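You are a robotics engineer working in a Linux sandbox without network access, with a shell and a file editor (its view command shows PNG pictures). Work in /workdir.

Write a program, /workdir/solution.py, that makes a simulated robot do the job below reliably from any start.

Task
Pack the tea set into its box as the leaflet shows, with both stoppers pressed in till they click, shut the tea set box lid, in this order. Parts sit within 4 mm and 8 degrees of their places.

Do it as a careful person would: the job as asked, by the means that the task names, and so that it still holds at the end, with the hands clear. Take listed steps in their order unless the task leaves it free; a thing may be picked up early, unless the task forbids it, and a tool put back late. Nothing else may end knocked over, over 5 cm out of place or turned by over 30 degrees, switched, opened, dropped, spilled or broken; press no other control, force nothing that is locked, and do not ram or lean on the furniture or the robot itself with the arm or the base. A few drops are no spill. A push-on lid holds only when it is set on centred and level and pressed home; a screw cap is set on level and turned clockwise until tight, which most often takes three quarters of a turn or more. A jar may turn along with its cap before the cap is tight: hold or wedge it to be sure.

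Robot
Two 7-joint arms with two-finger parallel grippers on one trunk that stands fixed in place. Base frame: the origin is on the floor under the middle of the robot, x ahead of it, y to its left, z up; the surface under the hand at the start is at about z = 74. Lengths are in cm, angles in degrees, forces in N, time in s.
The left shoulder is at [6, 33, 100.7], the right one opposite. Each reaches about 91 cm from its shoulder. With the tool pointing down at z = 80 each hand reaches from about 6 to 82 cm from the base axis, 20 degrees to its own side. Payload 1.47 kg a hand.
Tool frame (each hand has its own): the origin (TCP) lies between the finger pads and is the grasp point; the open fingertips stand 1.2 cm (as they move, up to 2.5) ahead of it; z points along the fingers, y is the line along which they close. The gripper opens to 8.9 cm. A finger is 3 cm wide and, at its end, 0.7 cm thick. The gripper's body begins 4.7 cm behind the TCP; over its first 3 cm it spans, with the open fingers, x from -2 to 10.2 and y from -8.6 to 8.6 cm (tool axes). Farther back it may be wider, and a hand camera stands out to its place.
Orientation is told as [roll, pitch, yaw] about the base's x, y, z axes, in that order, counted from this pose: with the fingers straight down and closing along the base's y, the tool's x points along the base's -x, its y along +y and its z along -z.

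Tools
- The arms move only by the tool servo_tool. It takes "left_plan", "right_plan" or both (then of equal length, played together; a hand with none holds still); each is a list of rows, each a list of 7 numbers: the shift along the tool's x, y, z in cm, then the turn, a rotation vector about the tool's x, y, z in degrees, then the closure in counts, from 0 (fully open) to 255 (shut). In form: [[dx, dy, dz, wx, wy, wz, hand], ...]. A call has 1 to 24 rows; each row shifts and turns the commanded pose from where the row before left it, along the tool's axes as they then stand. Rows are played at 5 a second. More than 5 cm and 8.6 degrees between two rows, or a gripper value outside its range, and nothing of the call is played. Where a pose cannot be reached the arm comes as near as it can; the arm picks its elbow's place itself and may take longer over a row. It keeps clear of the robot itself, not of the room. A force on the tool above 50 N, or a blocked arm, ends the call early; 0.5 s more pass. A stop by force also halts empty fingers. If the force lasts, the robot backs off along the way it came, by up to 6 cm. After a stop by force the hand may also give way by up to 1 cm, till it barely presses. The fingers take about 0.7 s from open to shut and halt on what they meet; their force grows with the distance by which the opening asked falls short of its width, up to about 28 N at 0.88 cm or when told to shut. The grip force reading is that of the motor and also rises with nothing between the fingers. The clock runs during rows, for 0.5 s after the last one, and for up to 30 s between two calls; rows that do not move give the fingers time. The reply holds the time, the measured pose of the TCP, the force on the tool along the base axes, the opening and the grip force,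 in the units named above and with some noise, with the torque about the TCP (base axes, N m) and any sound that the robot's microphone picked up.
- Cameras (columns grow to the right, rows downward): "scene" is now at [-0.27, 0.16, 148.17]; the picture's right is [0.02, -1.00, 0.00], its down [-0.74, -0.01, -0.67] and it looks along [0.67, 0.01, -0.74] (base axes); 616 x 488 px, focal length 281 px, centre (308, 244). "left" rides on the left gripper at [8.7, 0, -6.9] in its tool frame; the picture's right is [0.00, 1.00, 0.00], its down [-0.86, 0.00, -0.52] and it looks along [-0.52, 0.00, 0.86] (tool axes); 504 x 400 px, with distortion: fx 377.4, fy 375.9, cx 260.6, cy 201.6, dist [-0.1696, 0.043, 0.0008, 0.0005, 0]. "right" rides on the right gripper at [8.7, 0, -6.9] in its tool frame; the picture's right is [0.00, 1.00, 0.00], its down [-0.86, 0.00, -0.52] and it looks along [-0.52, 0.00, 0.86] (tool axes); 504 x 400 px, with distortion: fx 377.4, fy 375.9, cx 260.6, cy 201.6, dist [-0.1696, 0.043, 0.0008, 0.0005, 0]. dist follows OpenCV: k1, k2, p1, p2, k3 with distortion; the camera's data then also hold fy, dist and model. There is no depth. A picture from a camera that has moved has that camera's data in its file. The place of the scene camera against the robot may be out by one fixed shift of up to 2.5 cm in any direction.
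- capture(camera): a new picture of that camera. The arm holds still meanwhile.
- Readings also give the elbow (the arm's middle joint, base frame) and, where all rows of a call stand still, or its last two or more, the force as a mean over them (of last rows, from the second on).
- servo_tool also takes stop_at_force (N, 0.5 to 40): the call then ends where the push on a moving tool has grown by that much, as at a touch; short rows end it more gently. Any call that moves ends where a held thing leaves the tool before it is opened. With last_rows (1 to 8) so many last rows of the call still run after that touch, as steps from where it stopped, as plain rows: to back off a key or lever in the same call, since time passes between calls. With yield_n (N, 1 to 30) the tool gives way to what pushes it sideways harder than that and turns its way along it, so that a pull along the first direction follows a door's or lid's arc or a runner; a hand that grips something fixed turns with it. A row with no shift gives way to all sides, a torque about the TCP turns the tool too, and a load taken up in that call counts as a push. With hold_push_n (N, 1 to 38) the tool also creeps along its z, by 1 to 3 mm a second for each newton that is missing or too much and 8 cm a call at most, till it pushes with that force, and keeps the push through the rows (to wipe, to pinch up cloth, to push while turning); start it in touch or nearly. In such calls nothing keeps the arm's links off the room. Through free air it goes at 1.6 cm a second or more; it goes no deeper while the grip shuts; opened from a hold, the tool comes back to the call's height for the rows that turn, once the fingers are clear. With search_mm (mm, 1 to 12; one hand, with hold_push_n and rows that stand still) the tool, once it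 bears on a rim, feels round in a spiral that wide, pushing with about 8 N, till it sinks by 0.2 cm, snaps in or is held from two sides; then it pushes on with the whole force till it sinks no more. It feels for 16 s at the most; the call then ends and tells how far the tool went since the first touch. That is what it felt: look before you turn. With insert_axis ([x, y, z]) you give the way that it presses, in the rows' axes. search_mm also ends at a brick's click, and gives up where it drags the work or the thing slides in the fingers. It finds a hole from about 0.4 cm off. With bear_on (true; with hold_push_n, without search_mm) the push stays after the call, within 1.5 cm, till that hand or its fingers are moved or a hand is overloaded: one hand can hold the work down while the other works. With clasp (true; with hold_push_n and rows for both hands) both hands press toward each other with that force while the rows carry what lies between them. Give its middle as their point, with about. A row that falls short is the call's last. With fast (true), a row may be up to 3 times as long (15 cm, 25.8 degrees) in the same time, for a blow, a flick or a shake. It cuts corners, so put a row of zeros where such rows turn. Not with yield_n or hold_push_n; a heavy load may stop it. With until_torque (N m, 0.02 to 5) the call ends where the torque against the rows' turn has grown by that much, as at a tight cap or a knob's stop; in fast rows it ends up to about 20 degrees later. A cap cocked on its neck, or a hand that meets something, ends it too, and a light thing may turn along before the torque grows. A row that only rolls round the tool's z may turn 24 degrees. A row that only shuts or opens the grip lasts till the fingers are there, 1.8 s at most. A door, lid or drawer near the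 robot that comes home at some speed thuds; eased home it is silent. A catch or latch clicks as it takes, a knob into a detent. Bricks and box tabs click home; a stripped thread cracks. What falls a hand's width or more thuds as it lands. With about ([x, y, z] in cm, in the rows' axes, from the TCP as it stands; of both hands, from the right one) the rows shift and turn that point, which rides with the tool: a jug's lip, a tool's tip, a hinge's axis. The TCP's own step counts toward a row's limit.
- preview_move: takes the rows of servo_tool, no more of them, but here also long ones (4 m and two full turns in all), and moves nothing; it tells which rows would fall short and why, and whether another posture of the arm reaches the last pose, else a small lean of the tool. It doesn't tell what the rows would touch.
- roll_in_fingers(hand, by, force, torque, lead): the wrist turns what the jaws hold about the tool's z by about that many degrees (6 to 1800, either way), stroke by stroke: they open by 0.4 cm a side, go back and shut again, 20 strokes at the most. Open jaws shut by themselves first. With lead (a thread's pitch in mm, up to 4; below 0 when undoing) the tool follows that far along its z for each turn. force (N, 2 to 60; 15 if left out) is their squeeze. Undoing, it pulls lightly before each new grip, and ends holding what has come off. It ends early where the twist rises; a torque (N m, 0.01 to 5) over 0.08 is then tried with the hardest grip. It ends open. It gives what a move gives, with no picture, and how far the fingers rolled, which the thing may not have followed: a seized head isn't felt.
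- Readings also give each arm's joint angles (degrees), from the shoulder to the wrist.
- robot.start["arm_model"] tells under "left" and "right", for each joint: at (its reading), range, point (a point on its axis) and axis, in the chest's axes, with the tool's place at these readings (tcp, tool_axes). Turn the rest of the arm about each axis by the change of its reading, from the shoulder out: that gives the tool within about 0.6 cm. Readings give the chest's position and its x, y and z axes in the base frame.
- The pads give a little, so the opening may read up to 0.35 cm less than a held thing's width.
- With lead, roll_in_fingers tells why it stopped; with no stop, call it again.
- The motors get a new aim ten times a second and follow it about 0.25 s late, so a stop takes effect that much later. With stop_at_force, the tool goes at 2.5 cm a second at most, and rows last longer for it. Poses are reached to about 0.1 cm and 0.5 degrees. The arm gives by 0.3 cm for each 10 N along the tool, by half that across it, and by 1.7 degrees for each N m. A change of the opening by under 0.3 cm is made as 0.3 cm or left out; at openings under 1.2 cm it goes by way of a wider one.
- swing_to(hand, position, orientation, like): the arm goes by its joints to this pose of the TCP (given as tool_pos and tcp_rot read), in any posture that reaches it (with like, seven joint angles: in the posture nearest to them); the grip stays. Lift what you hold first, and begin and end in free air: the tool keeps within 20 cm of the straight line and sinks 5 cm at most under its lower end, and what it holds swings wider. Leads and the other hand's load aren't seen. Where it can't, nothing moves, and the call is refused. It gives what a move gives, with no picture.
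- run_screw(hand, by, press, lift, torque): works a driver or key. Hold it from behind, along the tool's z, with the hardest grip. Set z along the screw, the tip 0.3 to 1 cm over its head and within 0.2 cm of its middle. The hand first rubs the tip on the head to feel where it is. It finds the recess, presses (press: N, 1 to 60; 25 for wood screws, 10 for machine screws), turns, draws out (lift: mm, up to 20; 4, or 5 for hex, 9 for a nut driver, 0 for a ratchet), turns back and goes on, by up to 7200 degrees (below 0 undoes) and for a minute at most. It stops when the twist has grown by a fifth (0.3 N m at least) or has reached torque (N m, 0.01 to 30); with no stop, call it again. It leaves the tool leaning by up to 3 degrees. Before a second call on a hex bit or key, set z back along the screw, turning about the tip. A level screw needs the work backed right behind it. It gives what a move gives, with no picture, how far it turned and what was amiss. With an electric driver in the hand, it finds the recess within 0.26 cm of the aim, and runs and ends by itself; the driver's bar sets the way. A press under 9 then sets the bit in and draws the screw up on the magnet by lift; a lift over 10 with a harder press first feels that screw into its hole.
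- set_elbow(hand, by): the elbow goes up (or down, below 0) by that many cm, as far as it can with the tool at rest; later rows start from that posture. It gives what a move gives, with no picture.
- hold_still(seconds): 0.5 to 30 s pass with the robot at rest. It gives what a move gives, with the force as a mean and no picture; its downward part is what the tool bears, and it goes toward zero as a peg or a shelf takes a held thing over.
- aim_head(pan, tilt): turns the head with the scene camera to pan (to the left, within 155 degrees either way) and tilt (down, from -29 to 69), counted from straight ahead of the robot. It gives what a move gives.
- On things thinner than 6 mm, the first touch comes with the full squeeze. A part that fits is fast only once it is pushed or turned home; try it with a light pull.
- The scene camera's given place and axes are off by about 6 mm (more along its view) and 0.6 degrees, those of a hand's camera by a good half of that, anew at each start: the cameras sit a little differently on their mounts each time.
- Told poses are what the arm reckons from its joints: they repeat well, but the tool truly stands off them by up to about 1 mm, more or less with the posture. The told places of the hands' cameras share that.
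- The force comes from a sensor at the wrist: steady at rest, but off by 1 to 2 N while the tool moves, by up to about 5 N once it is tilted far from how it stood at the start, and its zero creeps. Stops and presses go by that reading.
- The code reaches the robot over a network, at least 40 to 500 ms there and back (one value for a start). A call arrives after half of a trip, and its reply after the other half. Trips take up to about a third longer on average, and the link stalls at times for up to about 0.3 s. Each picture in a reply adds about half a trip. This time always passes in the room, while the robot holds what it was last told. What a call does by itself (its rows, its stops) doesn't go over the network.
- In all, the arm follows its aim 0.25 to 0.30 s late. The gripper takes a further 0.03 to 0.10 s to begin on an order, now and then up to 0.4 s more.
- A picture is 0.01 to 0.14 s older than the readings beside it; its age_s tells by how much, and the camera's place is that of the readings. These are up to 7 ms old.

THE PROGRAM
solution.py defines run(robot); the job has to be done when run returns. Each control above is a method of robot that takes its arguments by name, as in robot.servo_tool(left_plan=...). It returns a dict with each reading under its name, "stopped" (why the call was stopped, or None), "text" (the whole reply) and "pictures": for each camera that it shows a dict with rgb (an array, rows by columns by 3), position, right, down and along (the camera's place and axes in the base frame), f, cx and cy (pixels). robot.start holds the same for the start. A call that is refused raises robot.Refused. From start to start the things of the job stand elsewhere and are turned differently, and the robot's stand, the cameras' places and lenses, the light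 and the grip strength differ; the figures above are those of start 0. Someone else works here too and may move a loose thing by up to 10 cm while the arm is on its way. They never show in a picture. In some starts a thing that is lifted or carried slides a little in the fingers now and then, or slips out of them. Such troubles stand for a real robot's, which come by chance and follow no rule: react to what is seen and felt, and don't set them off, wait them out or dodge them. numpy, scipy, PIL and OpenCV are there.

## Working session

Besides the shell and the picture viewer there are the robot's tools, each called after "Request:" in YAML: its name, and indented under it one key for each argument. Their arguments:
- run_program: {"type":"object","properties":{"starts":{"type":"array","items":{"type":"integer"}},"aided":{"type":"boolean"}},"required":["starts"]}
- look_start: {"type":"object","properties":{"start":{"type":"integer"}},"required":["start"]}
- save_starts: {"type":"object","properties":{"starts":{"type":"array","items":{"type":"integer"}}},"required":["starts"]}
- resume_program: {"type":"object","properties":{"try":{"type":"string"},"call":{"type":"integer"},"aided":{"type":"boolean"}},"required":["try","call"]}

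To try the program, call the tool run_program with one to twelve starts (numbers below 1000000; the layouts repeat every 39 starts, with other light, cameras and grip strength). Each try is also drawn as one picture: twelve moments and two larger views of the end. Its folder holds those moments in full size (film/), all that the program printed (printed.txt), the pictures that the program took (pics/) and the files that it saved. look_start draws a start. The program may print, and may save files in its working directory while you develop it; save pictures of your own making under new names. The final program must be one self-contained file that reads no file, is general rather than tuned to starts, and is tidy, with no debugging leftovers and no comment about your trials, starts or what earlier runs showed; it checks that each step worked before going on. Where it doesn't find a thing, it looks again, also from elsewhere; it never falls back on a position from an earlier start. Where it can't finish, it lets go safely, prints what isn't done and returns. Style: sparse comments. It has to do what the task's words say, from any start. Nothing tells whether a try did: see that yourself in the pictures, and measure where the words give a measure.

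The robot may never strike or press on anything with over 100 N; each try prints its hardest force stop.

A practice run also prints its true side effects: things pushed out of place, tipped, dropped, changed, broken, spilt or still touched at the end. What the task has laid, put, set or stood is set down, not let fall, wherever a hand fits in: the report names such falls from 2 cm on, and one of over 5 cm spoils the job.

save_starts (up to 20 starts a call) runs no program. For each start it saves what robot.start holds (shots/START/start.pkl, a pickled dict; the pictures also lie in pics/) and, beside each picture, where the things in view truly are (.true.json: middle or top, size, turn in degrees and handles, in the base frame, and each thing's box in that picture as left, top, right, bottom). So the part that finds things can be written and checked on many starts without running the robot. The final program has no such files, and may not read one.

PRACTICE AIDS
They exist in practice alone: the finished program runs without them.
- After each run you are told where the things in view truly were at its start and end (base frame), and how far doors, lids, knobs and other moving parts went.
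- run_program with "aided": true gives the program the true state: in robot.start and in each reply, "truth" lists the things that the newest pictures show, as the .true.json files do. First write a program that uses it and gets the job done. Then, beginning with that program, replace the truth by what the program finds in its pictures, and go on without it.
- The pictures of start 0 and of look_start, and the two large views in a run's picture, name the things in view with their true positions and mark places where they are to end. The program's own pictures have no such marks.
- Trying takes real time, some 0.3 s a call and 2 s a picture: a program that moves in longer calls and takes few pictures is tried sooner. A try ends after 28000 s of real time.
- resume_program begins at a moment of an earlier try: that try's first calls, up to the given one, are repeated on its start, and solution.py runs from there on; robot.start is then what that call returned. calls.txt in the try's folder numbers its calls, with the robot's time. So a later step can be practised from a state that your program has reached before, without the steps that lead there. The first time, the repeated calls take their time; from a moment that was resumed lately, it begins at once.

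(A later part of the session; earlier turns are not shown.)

```bash
cd /workdir/dev; sh tr.sh 046_start4 244 272 250; echo; sh tr.sh 046_start53 276 288 250; echo;  sh tr.sh 046_start13 256 272 250
```

```text
244 392 r pack>take>line 8 [81.4 -41.62 77.43] [0.3 36. 108.3] F [-0.7 1.2 -1.2] o 4.32 0.0 
245 393 r pack>take>grip 1 [81.4 -41.61 77.46] [0.3 36. 108.3] F [-0.8 1.1 -0.8] o 3.01 23.7 
246 394 r pack>take>line 5 [81.4 -41.64 81.42] [0.3 36. 108.3] F [-0.5 1.2 -1.2] o 3.01 24.0 
247 398 r carry>go>swing 0 [83.28 -36.04 83.9] [0. 35.9 160.8] F [-0.1 0.2 -1.7] o 3.01 23.7 
248 400 r carry>go>swing 0 [84.11 -32.25 82.38] [-0.3 35.9 -163.3] F [0.4 -0.9 -1.3] o 3.01 23.6 
249 403 r carry>go>swing 0 [57.79 -30.77 84.26] [0.2 36.3 -110.9] F [1.2 -1.3 -0.1] o 3.01 23.7 
250 404 r carry>go>swing 0 [64.85 -6.64 84.23] [-0.2 36. -90.6] F [1. -1.7 0.6] o 3.01 23.8 
251 PIC 56 right sight_load>look>look
 sight_load scoop agree 0.90 d [-0. -0.03 0.09] rot [0. -0.87 -0.]
 <genexpr> scoop agree 0.93 d [-0. -0.04 0.02] rot [0. -0.45 0.04]
 <genexpr> scoop agree 0.90 d [0. -0.01 -0.] rot [0. -0.19 0.1]
 settle box agree 0.98 d [0.07 0.06 0.01] rot [0. 0. -0.04]
252 406 r put>align>line 5 [64.91 -6.84 81.25] [0.3 35.4 -90.4] F [1.1 -1.6 0.7] o 3.01 23.6 
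253 407 r put>feel_down>line 3 [64.88 -6.83 80.91] [0.3 35.4 -90.4] F [1. -1.3 0.4] o 3.01 24.2 
 ## feel_down (None, (0.01))
254 409 r put>press_home>line 3 [64.89 -6.84 80.59] [0.3 35.4 -90.4] F [0.9 -1.1 1.5] o 3.01 24.2 STOP row 3 (right hand): the force on the tool changed by as much as was asked; the 
255 410 r release>let_go>grip 1 [64.89 -6.84 80.58] [0.3 35.4 -90.5] F [1.1 -1.5 0.7] o 4.19 0.0 
256 412 r release>let_go>line 5 [64.88 -6.87 84.57] [0.3 35.3 -90.5] F [1.1 -1.4 0.5] o 4.19 0.0 
257 PIC 57 right pack>look>look
 settle box agree 0.99 d [-0. -0.04 -0.01] rot [0. 0. 0.03]
 measure scoop agree 1.00 d [-0.01 0.02 0.12] rot [-0.03 -1.74 0.04]
 ## sits_well ('scoop', False, ([-0.01, 0.02, 0.12, -0.03, -1.74, 0.04]), ('true', [0.11, 0.01, 0.33], 'yaw', -1, 'tilt', 3, 'box', [0.02, -0.01]))
!! Setback: the scoop does not sit well
258 414 r travel>go>swing 0 [64.92 -6.66 84.19] [-0.2 12.1 -90.5] F [0.7 -0.7 0.4] o 4.19 0.1 
259 PIC 58 right reach_for>look>look
 settle box agree 1.00 d [-0.04 -0.05 -0.02] rot [0. 0. 0.01]
 measure scoop agree 1.00 d [-0.13 -0.03 0.01] rot [-0.07 -0.35 -0.13]
 ## reach_for ('scoop', ([64.87, -6.24, 76.82]), -91, 'right', ([64.87, -6.59, 80.21, 89.42, 12.]), ([64.88, -6.78, 80.2 , 89.51, 12.]), (0.0), ('true', [0.3, 0.03, 0.32], 'yaw', 0, 'tilt', 3, 'box', [0.06, -0.05]))
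260 415 r take>align>line 2 [64.89 -6.54 83.2] [0. 12. -90.4] F [0.4 -0.6 0.5] o 4.19 0.0 
261 417 r pack>take>line 7 [64.94 -6.56 80.23] [0.1 12. -90.4] F [0.6 -0.6 0.6] o 4.19 0.0 
262 418 r pack>take>grip 1 [64.93 -6.56 80.23] [0.1 12. -90.4] F [0.5 -0.7 0.6] o 3.01 25.1 
263 420 r pack>take>line 5 [64.87 -6.57 84.18] [0.1 12. -90.4] F [0.8 -0.8 0.2] o 3.01 24.5 
264 421 r carry>go>swing 0 [64.86 -6.83 84.27] [0.1 12. -90.4] F [0.5 -0.6 0.2] o 3.01 25.2 
265 PIC 59 right sight_load>look>look
 sight_load scoop agree 0.95 d [-0.3 0.04 0.14] rot [-0.05 0.36 -0.]
 <genexpr> scoop agree 0.95 d [-0.01 0.04 0.04] rot [0. -0.07 -0.07]
 <genexpr> scoop agree 1.00 d [-0.01 -0. 0.01] rot [0. 0.01 -0.08]
 settle box agree 1.00 d [-0. 0.02 0.] rot [0. 0. 0.01]
266 423 r put>align>line 5 [64.91 -6.81 81.21] [0.2 14. -90.3] F [0.5 -0.7 0.4] o 3.01 25.0 
267 424 r put>feel_down>line 5 [64.92 -6.8 80.41] [0.2 14. -90.3] F [0.6 -0.9 0.4] o 3.01 25.1 
 ## feel_down (None, (0.05))
268 426 r put>press_home>line 3 [64.92 -6.8 80.4] [0.2 13.9 -90.4] F [0.2 -0.8 1.4] o 3.01 25.1 STOP row 3 (right hand): the force on the tool changed by as much as was asked; the 
269 427 r release>let_go>grip 1 [64.92 -6.81 80.38] [0.1 13.9 -90.4] F [0.6 -0.8 0.6] o 4.19 0.1 
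270 428 r release>let_go>line 5 [64.92 -6.79 84.39] [0.2 13.9 -90.4] F [0.5 -0.7 0.5] o 4.19 0.2 
271 PIC 60 right pack>look>look
 settle box agree 0.98 d [0. 0.02 0.01] rot [0. 0. -0.]
 measure scoop agree 1.00 d [-0.06 0.06 0.16] rot [-0.08 -1.3 0.04]
 ## sits_well ('scoop', True, ([-0.06, 0.06, 0.16, -0.08, -1.3 , 0.04]), ('true', [0.31, 0.01, 0.34], 'yaw', 0, 'tilt', 3, 'box', [0.02, -0.05]))
272 432 r park>go>swing 0 [27.96 -48.06 112.02] [0.2 10.1 170.] F [0.4 -0.1 -0.2] o 4.19 0.1 

276 450 r pack>take>grip 1 [77.84 -9.58 77.16] [-0.2 48.1 -108.1] F [0.1 -0.1 0.3] o 2.99 23.7 
277 452 r pack>take>line 5 [77.78 -9.51 81.14] [-0.2 48.1 -108.1] F [0. -0.4 -0.3] o 2.99 24.4 
278 454 r carry>go>swing 0 [74.02 -22.81 82.51] [-0.2 47.9 -111.4] F [0.2 -0.3 -0.3] o 2.99 23.9 
279 456 r carry>go>swing 0 [57.59 -7.7 83.31] [-0.1 48.2 -82.4] F [0.1 -0.3 -0.2] o 2.99 24.3 
280 457 r carry>go>swing 0 [58.94 10.46 85.94] [0.2 48. -90.] F [0. 0.1 0.2] o 2.99 24.6 
281 458 r carry>go>swing 0 [58.91 12.68 83.91] [0.1 48.1 -90.3] F [0.1 -0.3 -0.4] o 2.99 24.0 
282 PIC 56 right sight_load>look>look
 sight_load scoop agree 0.21 d [-0.02 0. -0.28] rot [-0.02 5.19 0.]
 <genexpr> scoop agree 0.46 d [0. 0.01 -0.01] rot [-0. 0.18 -1.52]
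 <genexpr> scoop agree 0.56 d [0. 0.01 -0.] rot [-0. -0.08 -1.15]
 settle box agree 0.99 d [-0.05 -0.18 -0.04] rot [0. 0. 0.08]
283 461 r put>align>line 5 [58.65 12.78 80.85] [-0.1 48.5 -88.8] F [0.1 -0.3 -0.1] o 2.99 24.2 
284 462 r put>feel_down>line 3 [58.74 12.8 81.19] [0. 48.5 -88.8] F [0. -0.4 -0.1] o 2.99 24.2 
 ## feel_down (None, (0.03))
285 463 r put>press_home>line 3 [58.73 12.81 80.69] [0. 48.5 -88.8] F [0. -0.3 -0.2] o 2.99 23.7 
286 464 r release>let_go>grip 1 [58.72 12.8 80.68] [0. 48.5 -88.8] F [0. -0.2 0.1] o 4.22 0.1 
287 466 r release>let_go>line 5 [58.71 12.77 84.63] [-0.1 48.5 -88.8] F [-0.2 -0.3 -0.1] o 4.22 0.1 
288 PIC 57 right pack>look>look
 settle box agree 0.98 d [0.05 0.09 0.05] rot [0. 0. -0.07]
 measure scoop agree 0.75 d [0.13 -0.01 0.01] rot [-0.03 -0.37 -0.55]
 ## sits_well ('scoop', True, ([0.13, -0.01, 0.01, -0.03, -0.37, -0.55]), ('true', [-0.09, -0.2, 0.25], 'yaw', 1, 'tilt', 3, 'box', [0.04, 0.03]))

256 404 r carry>go>swing 0 [66.89 -28.62 87.02] [0.1 -11.9 77.4] F [0.5 -0.1 0.4] o 3.0 23.7 
257 406 r carry>go>swing 0 [57.26 -5.1 89.04] [-0.1 -12. 91.2] F [0.4 0.1 0.] o 3.0 23.8 
258 407 r carry>go>swing 0 [57.27 -4.04 84.17] [-0.1 -12. 91.1] F [0.4 0.3 0.3] o 3.0 23.9 
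259 PIC 52 right sight_load>look>look
 sight_load scoop agree 0.72 d [-0.28 -0.05 0.02] rot [0.02 0.93 -0.]
 <genexpr> scoop agree 0.84 d [0.04 -0.04 -0.03] rot [0. -0.2 -0.25]
 <genexpr> scoop agree 0.82 d [0. -0.01 -0.01] rot [-0. -0.4 -0.07]
 settle box agree 0.99 d [0.05 -0.21 -0.05] rot [0. 0. 0.09]
260 408 r put>align>line 4 [57.06 -4.09 81.2] [-0.1 -12. 91.7] F [0.1 0.3 0.1] o 3.0 23.8 
261 410 r put>feel_down>line 5 [57.08 -4.06 80.68] [-0.1 -12.4 91.9] F [0.1 0.3 0.7] o 3.0 23.5 STOP row 5 (right hand): the force on the tool changed by as much as was asked; the 
262 411 r put>feel_down>line 2 [57.13 -4.07 80.64] [-0.1 -12.6 92.] F [-0.3 -0.6 2.9] o 3.0 24.1 
 ## feel_down (([0.17, -0.99, 0.]), (0.34))
263 412 r pack>put>line 5 [57.06 -4.18 84.08] [0. -11.8 91.8] F [0.4 0.4 -0.2] o 3.0 24.3 
264 PIC 53 right sight_load>look>look
 sight_load scoop agree 0.71 d [-0.32 0.02 0.22] rot [0.1 2.54 0.]
 <genexpr> scoop agree 0.87 d [-0.02 0.05 0.] rot [0.01 -0.6 -0.11]
 <genexpr> scoop agree 0.76 d [-0.01 -0.01 0.01] rot [0.01 0.2 0.32]
 settle box agree 0.99 d [-0.05 0.12 0.08] rot [0. 0. -0.11]
265 414 r put>align>line 4 [57.13 -4.31 81.26] [-0.1 -12.2 91.4] F [0.1 0.2 0.2] o 3.0 24.2 
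266 415 r put>feel_down>line 5 [57.15 -4.31 80.38] [0. -12.2 91.4] F [0.5 0.2 0.] o 3.0 24.2 
 ## feel_down (None, (0.01))
267 416 r put>press_home>line 2 [57.15 -4.27 80.16] [-0.1 -12.2 91.4] F [0.3 0.4 0.1] o 3.0 24.0 
268 417 r release>let_go>grip 1 [57.15 -4.27 80.16] [-0.1 -12.2 91.4] F [0.4 0.3 0.2] o 4.19 0.1 
269 419 r release>let_go>line 5 [57.16 -4.34 84.16] [-0.1 -12.2 91.4] F [0.4 0.2 -0.1] o 4.19 0.0 
270 PIC 54 right pack>look>look
 settle box agree 0.98 d [0.02 -0.02 -0.07] rot [0. 0. 0.07]
 measure scoop agree 1.00 d [0.16 0.03 0.02] rot [-0.04 -0.02 -0.36]
 ## sits_well ('scoop', True, ([0.16, 0.03, 0.02, -0.04, -0.02, -0.36]), ('true', [-0.03, -0.01, -0.0], 'yaw', 0, 'tilt', 0, 'box', [0.01, -0.03]))
271 423 r park>go>swing 0 [27.96 -48.01 111.99] [0.1 10. 170.] F [0.3 0.2 0.2] o 4.19 0.2 
272 425 l travel>go>swing 0 [52.64 19.71 81.45] [0.2 -0.2 129.7] F [-0.2 1. 0.4] o 2.31 0.1 
```

```bash
cd /workdir/runs; for f in 02[79]*/trace.txt 04[56]*/trace.txt 02[0-4]*/trace.txt; do awk -v r=${f%%/*} '/## reach_for \(.scoop/{split($0,a,"array"); t=$0; sub(/.*(right|left)/,"",t); gsub(/array|np.float64| +/,"",t); w=substr(t,1,80); rim=0; sc=1} /## feel_down \(array/{if(sc)rim++} /## sits_well \(.scoop/{s=$0; gsub(/array| +/,"",s); print r, w, "rim",rim, substr(s,20,110); sc=0}' $f; done | sed -E 's/\(\[[0-9.-]+,[0-9.-]+,[0-9.-]+,([0-9.-]+),([0-9.-]+)\]\)/h\1 t\2/g; s/,\(.true[^ ]* rim/ rim/' | cut -c1-190
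```

```text
027_start47 ',h107.09 t0.,h6.73 t0.,(0.0) rim 0 ,True,([0.03,0.02,-0.06,-0.38,-0.08,0.26]),('true',[-0.05,0.04,-0.09],'yaw',0,'tilt',0,'box',[0.05,-0.0]))
027_start51 ',h-93.68 t0.,h-93.44 t0.,(0.0) rim 0 ,True,([0.13,-0.,0.02,-0.17,0.78,0.06]),('true',[0.08,-0.07,-0.02],'yaw',-1,'tilt',0,'box',[0.14,-0.03]))
027_start72 ',h37.07 t0.,h84.55 t0.,(0.0) rim 0 ,True,([-0.03,0.06,0.04,0.18,0.42,-0.25]),('true',[0.02,0.04,-0.12],'yaw',-1,'tilt',0,'box',[-0.02,0.0]))
029_start44 ',h-76.33 t0.,h-91.23 t0.,(0.3) rim 0 ,True,([0.04,0.01,0.01,-0.34,0.34,0.1]),('true',[-0.07,0.01,-0.13],'yaw',0,'tilt',0,'box',[0.0,0.02]))
029_start48 ',h-83.72 t-12.,h-84.33 t-12.,(0.0),('t rim 0 ,True,([0.05,0.05,0.03,-0.27,-0.22,0.12]),('true',[-0.12,0.06,-0.08],'yaw',0,'tilt',0,'box',[-0.03,0.04]))
045_start42 ',h68.59 t24.,h86.81 t24.,(0.0) rim 1 ,True,([-0.1,-0.1,0.05,-0.16,0.,-0.29]),('true',[-0.11,-0.18,-0.18],'yaw',-1,'tilt',0,'box',[0.08,0.17]))
045_start54 ',h44.16 t24.,h0.66 t24.,(0.0) rim 1 ,True,([-0.03,-0.05,-0.07,0.15,-0.65,-0.03]),('true',[-0.04,-0.01,-0.11],'yaw',-1,'tilt',0,'box',[0.01,-0.03])
045_start64 ',h-90.66 t-12.,h-90.4 t-12.,(0.0) rim 0 ,True,([0.08,0.03,0.01,-0.27,-0.33,0.12]),('true',[0.0,0.1,-0.08],'yaw',0,'tilt',0,'box',[-0.03,0.05]))
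045_start65 ',h69.68 t12.,h89.31 t12.,(0.0) rim 0 ,True,([0.,0.02,0.04,0.02,-0.2,0.1]),('true',[0.01,0.01,-0.09],'yaw',0,'tilt',0,'box',[0.05,0.03]))
045_start69 ',h-102.64 t-12.,h-94.93 t-12.,(0.0),('t rim 0 ,True,([0.06,0.06,0.01,-0.26,-0.14,0.2]),('true',[-0.09,0.03,-0.07],'yaw',0,'tilt',0,'box',[-0.01,-0.1]))
045_start76 ',h21.04 t24.,h86.77 t24.,(0.0) rim 0 ,True,([0.04,0.01,0.02,-0.17,-0.52,0.16]),('true',[0.07,0.03,-0.08],'yaw',0,'tilt',0,'box',[0.09,-0.04]))
046_start0 ',h-61.99 t-12.,h-87.82 t-12.,(0.0),('tru rim 0 ,True,([0.04,0.02,-0.04,0.05,-0.11,0.02]),('true',[-0.05,0.08,-0.08],'yaw',0,'tilt',0,'box',[0.03,-0.03]))
046_start1 ',h-70.86 t12.,h-89.61 t12.,(0.0),('tru rim 0 ,True,([0.04,0.05,0.04,-0.18,-0.25,0.09]),('true',[-0.01,0.1,-0.08],'yaw',0,'tilt',0,'box',[0.11,0.06]))
046_start13 ',h-100.89 t-12.,h-88.76 t-12.,(0.0),('tr rim 1 ,True,([0.16,0.03,0.02,-0.04,-0.02,-0.36]),('true',[-0.03,-0.01,-0.0],'yaw',0,'tilt',0,'box',[0.01,-0.03]))
046_start2 ',h-90.73 t-12.,h-90.6 t-12.,(0.0),('tr rim 0 ,True,([0.08,0.1,0.05,-0.09,-0.59,-0.09]),('true',[0.01,0.1,-0.09],'yaw',-1,'tilt',0,'box',[0.02,0.03]))
046_start4 ',h-71.75 t36.,h89.53 t36.,(0.3) rim 0 ,False,([-0.01,0.02,0.12,-0.03,-1.74,0.04]),('true',[0.11,0.01,0.33],'yaw',-1,'tilt',3,'box',[0.02,-0.01]))
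046_start4 ',h89.42 t12.,h89.51 t12.,(0.0) rim 0 ,True,([-0.06,0.06,0.16,-0.08,-1.3,0.04]),('true',[0.31,0.01,0.34],'yaw',0,'tilt',3,'box',[0.02,-0.05]))
046_start50 ',h-92.5 t-12.,h-95.28 t-12.,(0.0) rim 0 ,True,([0.08,0.03,0.03,0.05,-0.17,-0.08]),('true',[0.02,0.04,-0.09],'yaw',0,'tilt',0,'box',[0.02,0.05]))
046_start53 ',h71.96 t48.,h89.74 t48.,(0.89999999999 rim 0 ,True,([0.13,-0.01,0.01,-0.03,-0.37,-0.55]),('true',[-0.09,-0.2,0.25],'yaw',1,'tilt',3,'box',[0.04,0.03]))
046_start6 ',h-98.92 t-12.,h-89.69 t-12.,(0.0),('t rim 0 ,True,([0.14,0.04,0.02,-0.12,0.33,-0.21]),('true',[-0.01,-0.0,-0.11],'yaw',0,'tilt',0,'box',[-0.02,0.02]))
024_start12 ',h-92.77 t0.,h-90.46 t0.,(0.0) rim 0 ,True,([0.03,0.04,0.06,0.03,-0.22,0.23]),('true',([-0.17,0.02,-0.04]),'yaw',1,'tilt',0,'box',([0.02,0.18])))
024_start2 ',h-90.92 t0.,h-90.73 t0.,(0.0) rim 0 ,True,([0.05,0.01,0.08,-0.03,0.01,1.03]),('true',([-0.07,0.07,-0.09]),'yaw',1,'tilt',0,'box',([0.06,-0.01])))
024_start24 ',h-38.21 t0.,h-85. t0.,(0.0) rim 0 ,True,([-0.01,0.02,-0.02,0.04,0.4,-0.17]),('true',([0.01,-0.06,-0.06]),'yaw',0,'tilt',0,'box',([-0.01,-0.02]))
024_start33 ',h36.56 t12.,h83.92 t12.,(0.0) rim 0 ,True,([0.01,-0.05,0.01,0.02,0.29,-0.23]),('true',([-0.07,-0.24,-0.05]),'yaw',0,'tilt',0,'box',([-0.18,0.14]))
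024_start5 ',h80.36 t36.,h88.43 t36.,(0.0) rim 0 ,True,([-0.01,-0.01,0.11,-0.14,-2.11,0.]),('true',([0.08,-0.03,0.38]),'yaw',1,'tilt',3,'box',([-0.05,0.06])))
024_start8 ',h107.31 t0.,h7.01 t0.,(0.0) rim 0 ,True,([0.02,-0.02,-0.06,-0.12,0.13,0.25]),('true',([0.07,0.04,-0.03]),'yaw',0,'tilt',0,'box',([0.02,0.02])))
```

```bash
cd /workdir/dev; n=$(grep -n "sits_well ('tea pet" ../runs/045_start65/trace.txt | cut -d: -f1); sed -n "$((n-26)),${n}p" ../runs/045_start65/trace.txt | sed -E 's/ J \[[^]]*\]//; s/  +/ /g; s/array//g' | cut -c1-220; cat > st1.py <<'EOF'
import sys,glob,re,ast,numpy as np,collections
np.set_printoptions(precision=2,suppress=True,linewidth=200)
D=collections.defaultdict(list)
for pat in sys.argv[1:]:
  for d in sorted(glob.glob('/workdir/runs/%s*/trace.txt'%pat)):
    for l in open(d):
        m=re.search(r"## sits_well \('(.*?)', (\w+), array\((\[.*?\])\).*\('true', (\[.*?\]), 'yaw', (\S+), 'tilt', (\S+),",l)
        if m: D[m[1]].append(ast.literal_eval(m[3])+ast.literal_eval(m[4])+[int(m[5]),int(m[6])])
for k,v in D.items():
    v=np.array(v);print('%-14s n%3d'%(k,len(v)),'true mean',v[:,6:].mean(0),'sd',v[:,6:].std(0),'max',np.abs(v[:,6:]).max(0),'| meas z %.2f+-%.2f tilt max %.1f'%(v[:,2].mean(),v[:,2].std(),np.hypot(v[:,3],v[:,4]).max()))
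EOF
./py st1.py 027 029 045 046
```

```text
218 437 r travel>park>go>swing 0 [ 54.95 -20.2 104.6 ] [ -0.2 13.5 -99.4] F [0. 0. 0.2] o 4.2 0.2 M [-0.01 0. 0. ] 
219 440 r travel>park>go>swing 0 [ 28.01 -47.93 112. ] [ -0.1 10. 169.9] F [0.1 0. 0.1] o 4.2 0.1 M [ 0. 0.01 -0.01] 
220 441 l reach_for>travel>go>grip 1 [ 28.01 47.98 112.08] [ 0.2 9.9 -170.2] F [-0.2 -0.4 -1.2] o 5.21 0.2 M [ 0.05 -0.07 0. ] 
221 443 l reach_for>travel>go>swing 0 [52.09 39.54 81.71] [ -0.1 11.9 -174.6] F [ 0.1 -0.5 -1.2] o 5.21 0.0 M [ 0.06 -0.05 -0.01] 
222 PIC 47 left pack>reach_for>look>look
 judge [('tea pet', 0.91, 1.0, [-0.0, -0.02])]
 ## reach_for ('tea pet', ([52.02, 39.56, 74. ]), 109, 'left', ([52.09, 39.57, 77.71, 4.05, 12. ]), ([ 71.24, 11.06, 79.95, -15.58, 12. ]), np.float64(0.3), ('true', [0.01, -0.09, 0.18], 'yaw', 0, 'tilt', 0, 'box', [0.05
223 446 l pack>take>align>line 2 [52.04 39.54 80.79] [ -0.1 11.9 -176.1] F [-0.1 -0.6 -1.2] o 5.21 0.0 M [ 0.07 -0.07 0.01] 
224 448 l fill>pack>take>line 8 [52.09 39.53 77.79] [ -0.1 11.9 -176.1] F [-0.3 -0.2 -1.1] o 5.21 0.0 M [ 0.01 -0.1 -0.01] 
225 450 l fill>pack>take>grip 1 [52.08 39.52 77.79] [ -0.1 11.9 -176.1] F [-0.1 -0.3 -1.1] o 3.79 27.5 M [ 0.04 -0.08 0. ] 
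226 452 l fill>pack>take>line 5 [52.08 39.53 81.79] [ -0.1 11.9 -176.1] F [ 0.2 -0.4 -2. ] o 3.79 27.2 M [ 0.06 -0.04 0. ] 
227 454 l pack>carry>go>swing 0 [71.28 10.91 84. ] [ 0.1 11.9 164.7] F [ 0.4 -0.4 -1.7] o 3.79 27.9 M [ 0.02 -0.01 -0.01] 
228 PIC 48 left put>sight_load>look>look
 sight_load tea pet agree 0.88 d [-0.07 -0.01 0.08] rot [-0.03 0.01 -0. ]
 <genexpr> tea pet agree 0.87 d [-0.1 -0.01 0.05] rot [ 0. -0.58 -0.95]
 <genexpr> tea pet agree 0.95 d [-0.03 0.01 -0.01] rot [-0.01 -0.72 -1.26]
 settle box agree 0.96 d [ 0.04 0.01 -0. ] rot [ 0. 0. -0.03]
229 457 l pack>put>align>line 4 [71.33 10.98 81.59] [ 0.2 11.6 165.1] F [-0.1 -0.5 -1.7] o 3.79 27.2 M [ 0.05 -0.07 0. ] 
230 459 l pack>put>feel_down>line 5 [71.33 10.99 80.64] [ 0.2 11.5 165.1] F [-0.2 -0.5 -1.6] o 3.79 27.1 M [ 0.04 -0.07 0.01] 
 ## feel_down (None, np.float64(0.04))
231 460 l pack>put>press_home>line 3 [71.34 10.98 80.34] [ 0.2 11.5 165.1] F [-0.6 0.2 -1.4] o 3.79 27.4 M [ 0. -0.04 -0.01] stopped in row 3 (left hand): the force on the tool changed by as much as was asked; the c
232 462 l put>release>let_go>grip 1 [71.36 10.97 80.37] [ 0.2 11.5 165.1] F [-0.1 -0.2 -1.2] o 5.24 0.0 M [ 0.01 -0.07 -0.01] 
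233 464 l put>release>let_go>line 5 [71.39 10.98 84.39] [ 0.2 11.5 165.1] F [ 0.2 -0.3 -1.5] o 5.24 0.0 M [ 0.01 -0.03 -0.01] 
234 PIC 49 left fill>pack>look>look
 settle box agree 0.97 d [ 0.02 0.02 -0.01] rot [ 0. 0. -0.01]
 measure tea pet agree 0.97 d [0.06 0.05 0.02] rot [ 0. -0.42 -0. ]
 ## sits_well ('tea pet', True, ([ 0.07, 0.05, 0.01, 0.23, -0.2 , 1.45]), ('true', [0.11, 0.07, 0.26], 'yaw', 0, 'tilt', 7, 'box', [0.02, 0.1]))
white caddy    n 31 true mean [-0.01  0.02 -0.02  0.    0.  ] sd [0.07 0.11 0.04 0.   0.  ] max [0.2  0.28 0.15 0.   0.  ] | meas z 0.05+-0.02 tilt max 1.1
black caddy    n 31 true mean [-0.03 -0.05 -0.01  0.    0.  ] sd [0.1  0.09 0.03 0.   0.  ] max [0.25 0.29 0.07 0.   0.  ] | meas z -0.03+-0.04 tilt max 1.7
pitcher        n 32 true mean [-0.   -0.04 -0.04 -0.59  0.  ] sd [0.08 0.08 0.04 2.47 0.  ] max [0.21 0.2  0.16 9.   0.  ] | meas z 0.07+-0.05 tilt max 1.6
pot            n 27 true mean [ 0.08 -0.04  0.02  0.3   0.  ] sd [0.1  0.09 0.03 1.18 0.  ] max [0.25 0.23 0.07 4.   0.  ] | meas z 0.05+-0.03 tilt max 1.3
strainer       n 25 true mean [ 0.    0.03 -0.04  0.    0.  ] sd [0.11 0.1  0.05 0.   0.  ] max [0.25 0.18 0.15 0.   0.  ] | meas z 0.00+-0.05 tilt max 2.5
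pot lid        n 26 true mean [ 0.03 -0.03 -0.1   1.15  0.  ] sd [0.12 0.1  0.13 1.77 0.  ] max [0.29 0.22 0.4  8.   0.  ] | meas z 0.04+-0.05 tilt max 2.0
lid rest       n 24 true mean [ 0.01  0.   -0.02  0.    0.  ] sd [0.07 0.09 0.05 0.   0.  ] max [0.12 0.24 0.17 0.   0.  ] | meas z -0.03+-0.01 tilt max 0.5
tea pet        n 24 true mean [0.01 0.   0.15 0.67 0.29] sd [0.08 0.07 0.03 0.99 1.4 ] max [0.17 0.14 0.26 3.   7.  ] | meas z -0.04+-0.04 tilt max 1.3
cup            n144 true mean [0.01 0.   0.02 0.   0.03] sd [0.08 0.09 0.04 0.   0.22] max [0.24 0.36 0.13 0.   2.  ] | meas z 0.11+-0.05 tilt max 1.9
black stopper  n 10 true mean [-0.04 -0.06 -0.    0.    0.  ] sd [0.11 0.09 0.03 0.   0.  ] max [0.2  0.21 0.07 0.   0.  ] | meas z -0.13+-0.05 tilt max 1.9
scoop          n 20 true mean [-0.    0.01 -0.03 -0.25  0.45] sd [0.09 0.08 0.15 0.54 1.07] max [0.31 0.2  0.34 1.   3.  ] | meas z 0.03+-0.05 tilt max 1.7
```

```bash
cd /workdir/dev; cat > fin.py <<'EOF'
# last known true state of each packed part against its seat, from the truth beside the pictures
from pics import *
import os,sys
NAMES={'celadon pot':POT,'celadon pot lid':POT_LID,'celadon pitcher':PITCHER,'celadon strainer':STRAINER,'small caddy':WHITE_CADDY,'celadon cup':CUP,'clay tea pet':PET,'clay lid rest':REST,'bamboo scoop':SCOOP,'caddy stopper':WHITE_STOPPER}
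BIAS={PET:0.15,SCOOP:-0.08,POT_LID:-0.08}
for run in sorted(glob.glob('/workdir/runs/%s*/pics.pkl'%sys.argv[1]),key=lambda d:int(d.split('start')[1].split('/')[0])):
    P=pickle.load(open(run,'rb'));last={};w=World()
    for i,p in enumerate(P):
        b=[t for t in p['truth'] if t['name']=='tea set box']
        if not b: continue
        w.box=frame([*b[0]['centre'][:2],74],yaw_of(p['box']))
        for t in p['truth']:
            k=NAMES.get(t['name'])
            if k is None: continue
            for j,s in enumerate(SEATS):
                if s.kind.profile==k.profile:
                    T=w.seat_pose(s);d=(np.array(t['centre'])-apply(T,(-0.75*(k is POT),0,k.height/2+BIAS.get(k,0))))@T[:3,:3]
                    if norm(d)<1.5: last[j]=(i,d,round(wrap(t['yaw']-yaw_of(T),k.period or 1e-9)),t.get('tilt'))
    bad=['%s@%d %s y%d t%s'%(SEATS[j].kind.name,i,d.round(2),y,t) for j,(i,d,y,t) in last.items() if norm(d)>0.3 or abs(y)>4 or t>3]
    print(run.split('/')[-2],len(P),'unseen',[SEATS[j].kind.name for j in range(17) if j not in last],'worst %.2f'%max([norm(v[1]) for v in last.values()] or [0]),' | '.join(bad))
EOF
./py fin.py 045; ./py fin.py 046
```

```text
045_start42 73 unseen [] worst 0.33 cup@72 [-0.3   0.12  0.03] y0 t0
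045_start50 150 unseen ['pitcher', 'white stopper', 'black stopper', 'strainer', 'pot lid', 'lid rest', 'scoop', 'tea pet', 'cup', 'cup', 'cup', 'cup', 'cup', 'cup'] worst 0.21 
045_start53 87 unseen ['pot', 'white stopper', 'black stopper', 'strainer', 'pot lid', 'lid rest', 'scoop', 'tea pet', 'cup', 'cup', 'cup', 'cup', 'cup', 'cup'] worst 0.14 
045_start54 109 unseen ['white stopper'] worst 0.37 black caddy@108 [-0.18 -0.33  0.  ] y0 t0 | black stopper@108 [-0.18 -0.33  0.  ] y0 t0 | lid rest@108 [-0.01  0.31  0.01] y0 t0 | cup@107 [ 0.11 -0.31  0.03] y0 t0 | cup@108 [0.21 0.29 0.03] y0 t0
045_start64 84 unseen [] worst 0.23 
045_start65 72 unseen [] worst 0.49 white caddy@71 [-0.26  0.24  0.  ] y0 t0 | pitcher@71 [-0.26  0.26 -0.02] y3 t0 | strainer@71 [-0.36  0.26 -0.02] y0 t0 | cup@70 [ 0.2  -0.45  0.03] y0 t0 | cup@70 [ 0.15 -0.29  0.03] y0 t0 | cup@70 [0.04 0.45 0.03] y0 t0 | white stopper@71 [-0.26  0.24  0.  ] y0 t0
045_start69 81 unseen [] worst 0.20 
045_start76 73 unseen [] worst 0.33 pot@72 [0.23 0.23 0.02] y0 t0
046_start0 79 unseen [] worst 0.19 
046_start1 73 unseen ['white stopper', 'black stopper'] worst 0.25 
046_start2 69 unseen ['white stopper'] worst 0.35 pot lid@68 [0.34 0.07 0.06] y1 t0
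046_start4 84 unseen [] worst 0.53 pitcher@83 [-0.06 -0.14 -0.02] y-8 t0 | scoop@83 [0.31 0.01 0.43] y1 t3
046_start6 84 unseen [] worst 0.21 
046_start13 78 unseen [] worst 0.25 
046_start50 71 unseen [] worst 0.26 
046_start53 81 unseen ['white stopper', 'black stopper'] worst 0.35 scoop@80 [-0.09 -0.1   0.33] y2 t3
```

```bash
cd /workdir/dev; cat > d8.py <<'EOF'
from pics import *
import sys,os
# turn_of errors for kinds with marks, over all hand pictures that show a loose one
NAMES={'celadon pot':POT,'celadon pot lid':POT_LID,'celadon pitcher':PITCHER,'clay tea pet':PET}
rows=[]
for run in sorted(glob.glob('/workdir/runs/04[56]*/pics.pkl')):
    P=pics(run.split('/')[-2])
    for i,p in enumerate(P):
        if p['side']=='scene' or 'calibrate' in p['who'] or p['load']: continue
        v=None
        for t in p['truth']:
            k=NAMES.get(t['name'])
            if k is None or t.get('tilt',0)>3 or t['centre'][2]>74.2+k.height/2: continue
            at=frame([*t['centre'][:2],74],t['yaw'])@frame((0.75*(k is POT),0,0))
            if v is None: v=mkview(p);v.solids=box_solids(p['box'],p['angle'])
            if v.depth(at[:3,3])>48 or not v.shows(at[None,:3,3]+UP*2)[0]: continue
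            s=judge(v,[(k,frame(at[:3,3]))])
            if not s: continue
            T,c=turn_of(v,k,s[0].pose);wt=s[0].shown**2*float(v.scale(at[:3,3]))
            rows.append((run.split('/')[-2],i,k.name,'reach_for' in p['who'] and v.depth(at[:3,3])<22,wt,c,wrap(yaw_of(T)-t['yaw'],k.period),s[0].shown))
pickle.dump(rows,open('/tmp/turn.pkl','wb'))
for k in NAMES.values():
    e=np.array([r[6] for r in rows if r[2]==k.name and r[3]]);print(k.name,'close',len(e),np.sort(e).round(0))
for r in rows:
    if r[2]=='pitcher' and (r[0] in('046_start4','046_start6') or (r[3] and abs(r[6])>3)): print(r[:4],np.round(r[4:],2))
EOF
./py d8.py
```

```text
pot close 21 [-2. -1. -1. -1. -1. -1. -1. -0. -0. -0. -0. -0.  0.  0.  0.  0.  0.  0.  1.  1. 88.]
pot lid close 20 [-3. -3. -2. -2. -1. -0. -0. -0. -0. -0. -0.  0.  0.  0.  1.  1.  1.  2.  4. 62.]
pitcher close 19 [-47.  -8.  -2.  -1.  -1.  -0.  -0.  -0.   0.   1.   1.   1.   1.   1.   2.   2.   2.   3.   9.]
tea pet close 22 [-2. -1. -1. -1. -1. -0. -0. -0. -0. -0. -0.  0.  0.  0.  0.  0.  0.  0.  0.  0.  1.  2.]
('045_start53', 23, 'pitcher', np.True_) [6.05 0.15 3.24 0.56]
('046_start0', 28, 'pitcher', np.True_) [18.06  0.03 -7.77  1.  ]
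('046_start4', 11, 'pitcher', False) [10.74  0.05  0.97  1.  ]
('046_start4', 14, 'pitcher', False) [ 9.32  0.1  -0.38  1.  ]
('046_start4', 20, 'pitcher', np.True_) [  6.76   0.07 -47.18   0.59]
('046_start4', 26, 'pitcher', np.True_) [18.36  0.11  8.89  1.  ]
('046_start6', 11, 'pitcher', False) [11.09  0.09 -0.83  1.  ]
('046_start6', 14, 'pitcher', False) [  10.89    0.08 -149.98    1.  ]
('046_start6', 24, 'pitcher', False) [6.72 0.01 4.05 0.65]
('046_start6', 28, 'pitcher', np.True_) [19.93  0.33 -2.02  1.  ]
```

```bash
cd /workdir/dev; cat > pset.py <<'EOF'
from pics import *
# data set of pitcher views (loose, held or seated) with truth
out=[]
for run in sorted(glob.glob('/workdir/runs/04[56]*/pics.pkl')+glob.glob('/workdir/runs/02[479]*/pics.pkl')):
    try: P=pics(run.split('/')[-2])
    except Exception as e: print(run,e);continue
    for i,p in enumerate(P):
        if p['side']=='scene' or 'calibrate' in p['who'] or 'box' not in p: continue
        ts=[t for t in p['truth'] if t['name']=='celadon pitcher']
        if not ts or ts[0].get('tilt',0)>3: continue
        t=ts[0];c=np.array(t['centre'])
        if any(s['name']=='celadon strainer' and norm(np.array(s['centre'][:2])-c[:2])<3 for s in p['truth']): continue
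        v=mkview(p);v.solids=box_solids(p['box'],p['angle'])
        top=circle(2.6,2.55,12)+c
        if v.depth(c)>36 or v.shows(top).mean()<0.7: continue
        out.append(dict(run=run.split('/')[-2],i=i,p=p,c=c,yaw=t['yaw'],held=bool(p['load'] and p['load'][0]=='pitcher'),depth=float(v.depth(c))))
pickle.dump(out,open('/tmp/pset.pkl','wb'));print(len(out),sum(o['depth']<24 for o in out),sum(o['held'] for o in out))
ims=[]
for o in out:
    if o['depth']<24 and o['run'][:3] in('045','046'):
        v=mkview(o['p']);x,y=v.project(o['c']+UP*2.5).astype(int);r=int(4*v.scale(o['c']+UP*2.5))
        im=cv2.resize(cv2.copyMakeBorder(o['p']['pic']['rgb'],r,r,r,r,0)[y:y+2*r,x:x+2*r,::-1],(220,220),interpolation=cv2.INTER_CUBIC)
        T=frame(o['c']-UP*2.62,o['yaw']);px=(v.project(apply(T,[(-3.5,0,5.15),(-3.9,0,5.15)]))-[x-r,y-r])*110/r
        cv2.line(im,tuple(px[0].astype(int).tolist()),tuple(px[1].astype(int).tolist()),(0,0,255),1);im=im[::-1,::-1].copy()
        cv2.putText(im,o['run'][9:]+':%d'%o['i'],(3,14),0,0.45,(0,0,255),1);ims.append(im)
sheet(ims[-32:],8)
EOF
./py pset.py
```

```text
286 195 2
```

View /workdir/dev/v.png

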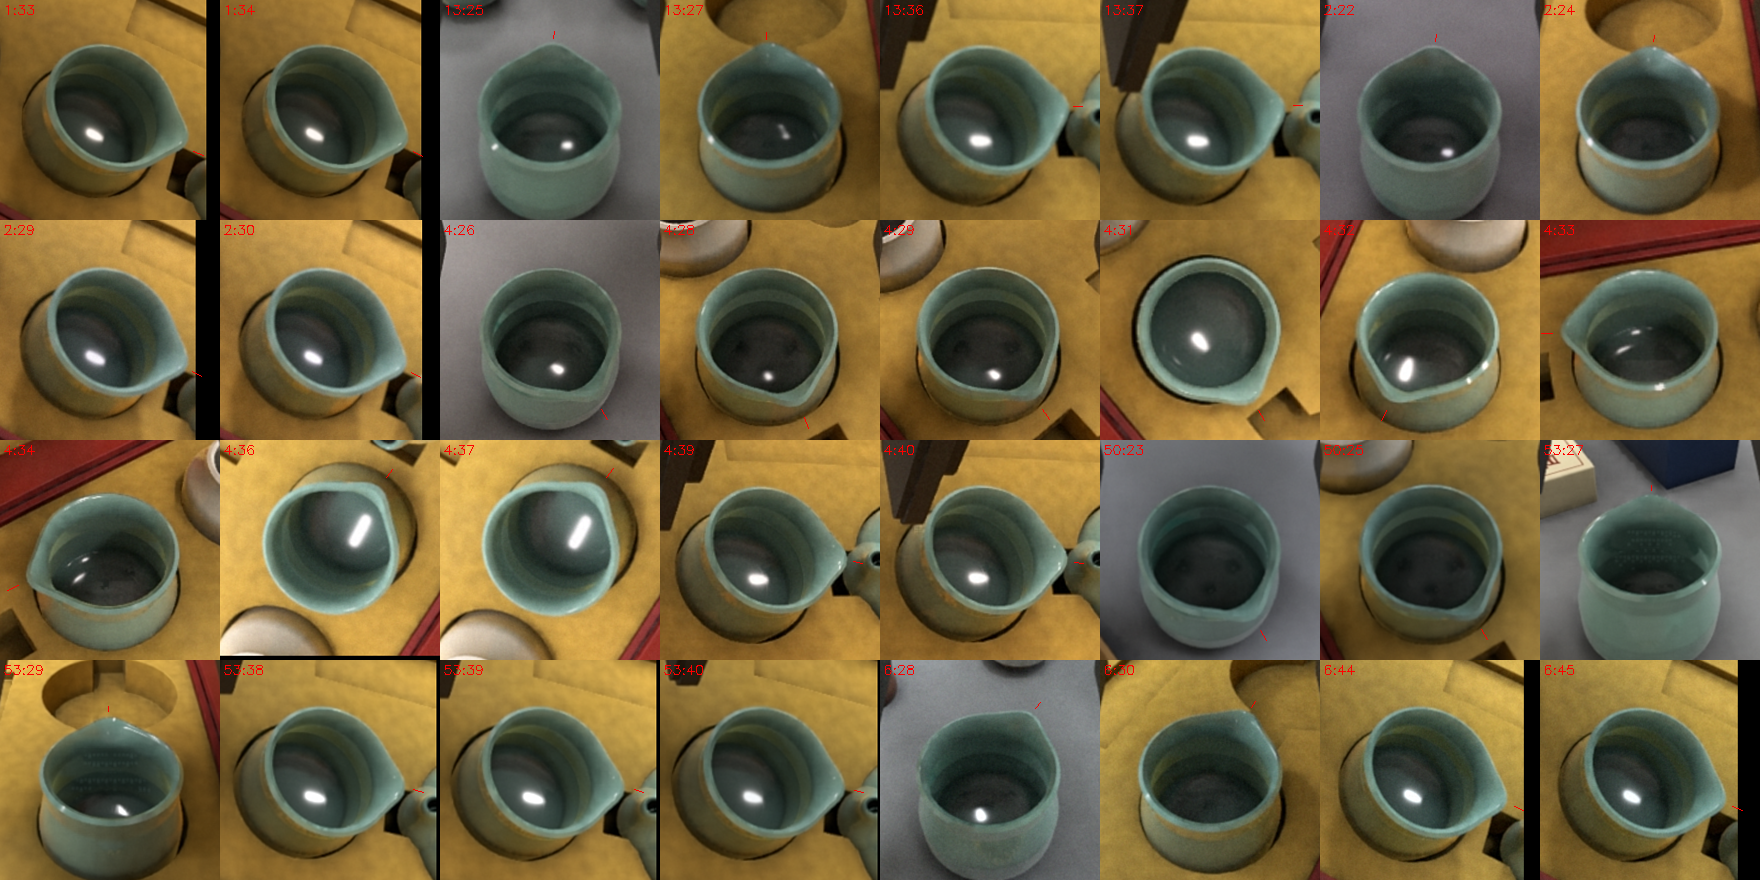

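```bash
cd /workdir/dev; cat > pt.py <<'EOF'
from pics import *
S=pickle.load(open('/tmp/pset.pkl','rb'));R=[]
for o in S:
    if o['held']: continue
    p=o['p'];v=mkview(p);v.solids=box_solids(p['box'],p['angle']);inbox=o['c'][2]>77
    T=frame([*o['c'][:2],74.8 if inbox else 74])
    if inbox:
        v.solids=v.solids+[cuboid(p['box'],(-HALF_X,HALF_X),(-HALF_Y,HALF_Y),(0,FOAM))]
        T,a=fit_part(v,PITCHER,T,(0.3,0.3,0.12,2,2,0),(0.5,0.25,0.12))
    else: T,a=fit_part(v,PITCHER,T,(1,1,0,0,0,0),(0.3,0.2,0.15))
    T2,c=turn_of(v,PITCHER,T)
    eye=apply(inverse(frame(o['c']+UP*2.5,o['yaw'])),v.position)
    R.append((inbox,o['depth'],c,wrap(yaw_of(T2)-o['yaw']),-eye[0]/norm(eye),a))
R=np.array(R,float)
def show(n,m):
    e=np.abs(R[m,3]);print('%-34s n %3d clarity %.2f  err median %.1f p90 %.1f max %.1f'%(n,m.sum(),np.median(R[m,2]),np.median(e),np.percentile(e,90),e.max())) if m.any() else 0
for inbox in (0,1):
  for near in (1,0):
    m0=(R[:,0]==inbox)&((R[:,1]<25)==near)
    for lo,hi in((-1,-.3),(-.3,0.1),(0.1,0.3),(.3,1)): show('box%d near%d facing %.1f..%.1f'%(inbox,near,lo,hi),m0&(R[:,4]>=lo)&(R[:,4]<hi))
    for lo,hi in((0,.08),(.08,.15),(.15,.22),(.22,1)): show('box%d near%d clarity %.2f..%.2f'%(inbox,near,lo,hi),m0&(R[:,2]>=lo)&(R[:,2]<hi))
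EOF
./py pt.py
```

```text
box0 near1 facing -1.0..-0.3       n  24 clarity 0.34  err median 0.7 p90 2.0 max 6.4
box0 near1 facing -0.3..0.1        n   7 clarity 0.29  err median 0.6 p90 1.2 max 1.5
box0 near1 facing 0.1..0.3         n   4 clarity 0.17  err median 0.9 p90 1.3 max 1.4
box0 near1 facing 0.3..1.0         n  21 clarity 0.26  err median 0.9 p90 2.8 max 9.0
box0 near1 clarity 0.00..0.08      n   2 clarity 0.02  err median 7.0 p90 7.5 max 7.7
box0 near1 clarity 0.08..0.15      n   5 clarity 0.12  err median 0.9 p90 5.8 max 9.0
box0 near1 clarity 0.15..0.22      n   6 clarity 0.18  err median 1.0 p90 1.9 max 2.1
box0 near1 clarity 0.22..1.00      n  43 clarity 0.33  err median 0.6 p90 1.6 max 2.8
box0 near0 facing -1.0..-0.3       n  17 clarity 0.19  err median 0.5 p90 10.9 max 114.9
box0 near0 facing -0.3..0.1        n  39 clarity 0.18  err median 1.1 p90 3.6 max 170.6
box0 near0 facing 0.1..0.3         n  15 clarity 0.16  err median 2.0 p90 4.9 max 12.5
box0 near0 facing 0.3..1.0         n  12 clarity 0.22  err median 2.9 p90 7.2 max 35.1
box0 near0 clarity 0.00..0.08      n  13 clarity 0.02  err median 2.8 p90 96.9 max 170.6
box0 near0 clarity 0.08..0.15      n  20 clarity 0.13  err median 0.9 p90 3.7 max 35.1
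box0 near0 clarity 0.15..0.22      n  29 clarity 0.19  err median 1.1 p90 4.4 max 104.9
box0 near0 clarity 0.22..1.00      n  21 clarity 0.28  err median 1.2 p90 2.9 max 3.9
box1 near1 facing -1.0..-0.3       n  57 clarity 0.15  err median 0.6 p90 1.2 max 164.2
box1 near1 facing -0.3..0.1        n  26 clarity 0.17  err median 0.8 p90 1.8 max 3.1
box1 near1 facing 0.1..0.3         n   7 clarity 0.14  err median 1.5 p90 16.8 max 27.0
box1 near1 facing 0.3..1.0         n  48 clarity 0.25  err median 1.0 p90 2.5 max 10.9
box1 near1 clarity 0.00..0.08      n  10 clarity 0.04  err median 10.3 p90 162.3 max 164.2
box1 near1 clarity 0.08..0.15      n  42 clarity 0.13  err median 0.6 p90 1.4 max 10.0
box1 near1 clarity 0.15..0.22      n  49 clarity 0.17  err median 0.6 p90 1.4 max 3.1
box1 near1 clarity 0.22..1.00      n  37 clarity 0.27  err median 1.0 p90 1.9 max 5.4
box1 near0 facing -1.0..-0.3       n   5 clarity 0.03  err median 109.7 p90 148.6 max 169.9
box1 near0 facing -0.3..0.1        n   1 clarity 0.15  err median 0.5 p90 0.5 max 0.5
box1 near0 facing 0.3..1.0         n   1 clarity 0.03  err median 178.5 p90 178.5 max 178.5
box1 near0 clarity 0.00..0.08      n   5 clarity 0.03  err median 109.7 p90 175.0 max 178.5
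box1 near0 clarity 0.08..0.15      n   2 clarity 0.14  err median 58.6 p90 105.1 max 116.7
```

```bash
cd /workdir/dev; cat > pt2.py <<'EOF'
from pics import *
R=pickle.load(open('/tmp/turn.pkl','rb'))
for k in ('pot','pot lid','tea pet','pitcher'):
    r=np.array([(x[3],x[4]*x[5],abs(x[6])) for x in R if x[2]==k],float)
    print(k,'close cw',np.sort(r[r[:,0]==1,1]).round(1))
    for lo,hi in((-9,.5),(.5,1),(1,1.5),(1.5,2),(2,2.7),(2.7,4),(4,99)):
        m=(r[:,1]>=lo)&(r[:,1]<hi)
        if m.any(): print('   cw %.1f..%.1f n %d med %.1f top'%(lo,hi,m.sum(),np.median(r[m,2])),np.sort(r[m,2])[-3:].round(0))
EOF
./py pt2.py; grep -h "sits_well ('pot lid" ../runs/0{27,29,45,46}*/trace.txt | grep -o "'true.*" | cut -c1-60 | sort -t, -k6 | awk -F"'yaw', " '{split($2,a,","); if (a[1]>2||a[1]<-2) print}'; grep -l "sits_well ('pot lid.*'yaw', 8" ../runs/0{27,29,45,46}*/trace.txt
```

```text
pot close cw [ 0.   5.   8.1  9.  10.2 10.6 11.3 11.5 11.7 11.8 11.8 11.9 12.1 12.2 12.5 12.6 13.3 13.6 14.7 14.9 18.1]
   cw -9.0..0.5 n 2 med 44.2 top [ 1. 88.]
   cw 0.5..1.0 n 2 med 7.8 top [ 0. 16.]
   cw 1.5..2.0 n 1 med 0.2 top [0.]
   cw 2.0..2.7 n 2 med 0.4 top [0. 1.]
   cw 2.7..4.0 n 9 med 0.8 top [1. 1. 2.]
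   cw 4.0..99.0 n 56 med 0.5 top [1. 1. 2.]
pot lid close cw [ 0.9  8.9 12.5 14.7 14.9 16.7 17.6 17.7 21.9 24.2 24.7 35.2 35.8 36.5 38.2 41.4 43.2 45.6 47.5 57.2]
   cw -9.0..0.5 n 8 med 44.8 top [ 83. 122. 139.]
   cw 0.5..1.0 n 1 med 61.7 top [62.]
   cw 1.5..2.0 n 1 med 1.0 top [1.]
   cw 2.0..2.7 n 2 med 4.2 top [4. 5.]
   cw 2.7..4.0 n 5 med 2.0 top [2. 5. 6.]
   cw 4.0..99.0 n 66 med 0.6 top [3. 4. 6.]
tea pet close cw [ 3.8  5.6  9.3 10.6 13.8 13.8 14.  14.9 15.1 15.4 15.5 15.7 16.  16.  16.6 16.6 17.  17.1 17.2 17.7 18.  19. ]
   cw -9.0..0.5 n 2 med 9.5 top [ 8. 11.]
   cw 0.5..1.0 n 6 med 1.9 top [ 3.  5. 30.]
   cw 1.0..1.5 n 3 med 3.8 top [3. 4. 6.]
   cw 1.5..2.0 n 1 med 5.4 top [5.]
   cw 2.0..2.7 n 9 med 3.6 top [7. 8. 8.]
   cw 2.7..4.0 n 11 med 1.0 top [2. 2. 4.]
   cw 4.0..99.0 n 52 med 0.5 top [2. 2. 2.]
pitcher close cw [0.4 0.5 0.9 1.8 2.  2.9 3.2 5.  5.2 6.1 6.6 7.  7.1 7.4 7.4 7.5 7.7 8.2 8.2]
   cw -9.0..0.5 n 10 med 6.2 top [ 47.  83. 103.]
   cw 0.5..1.0 n 10 med 2.3 top [ 18. 102. 150.]
   cw 1.0..1.5 n 5 med 0.8 top [ 1.  8. 10.]
   cw 1.5..2.0 n 7 med 1.0 top [2. 2. 2.]
   cw 2.0..2.7 n 12 med 1.0 top [3. 3. 9.]
   cw 2.7..4.0 n 6 med 1.2 top [1. 3. 4.]
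   cw 4.0..99.0 n 18 med 1.0 top [2. 2. 2.]
'true', [0.08, 0.04, -0.08], 'yaw', 3, 'tilt', 0, 'box', [-0
'true', [0.14, -0.13, -0.01], 'yaw', 3, 'tilt', 0, 'box', [0
'true', [-0.05, -0.12, -0.38], 'yaw', 8, 'tilt', 0, 'box', [
../runs/027_start44/trace.txt
```

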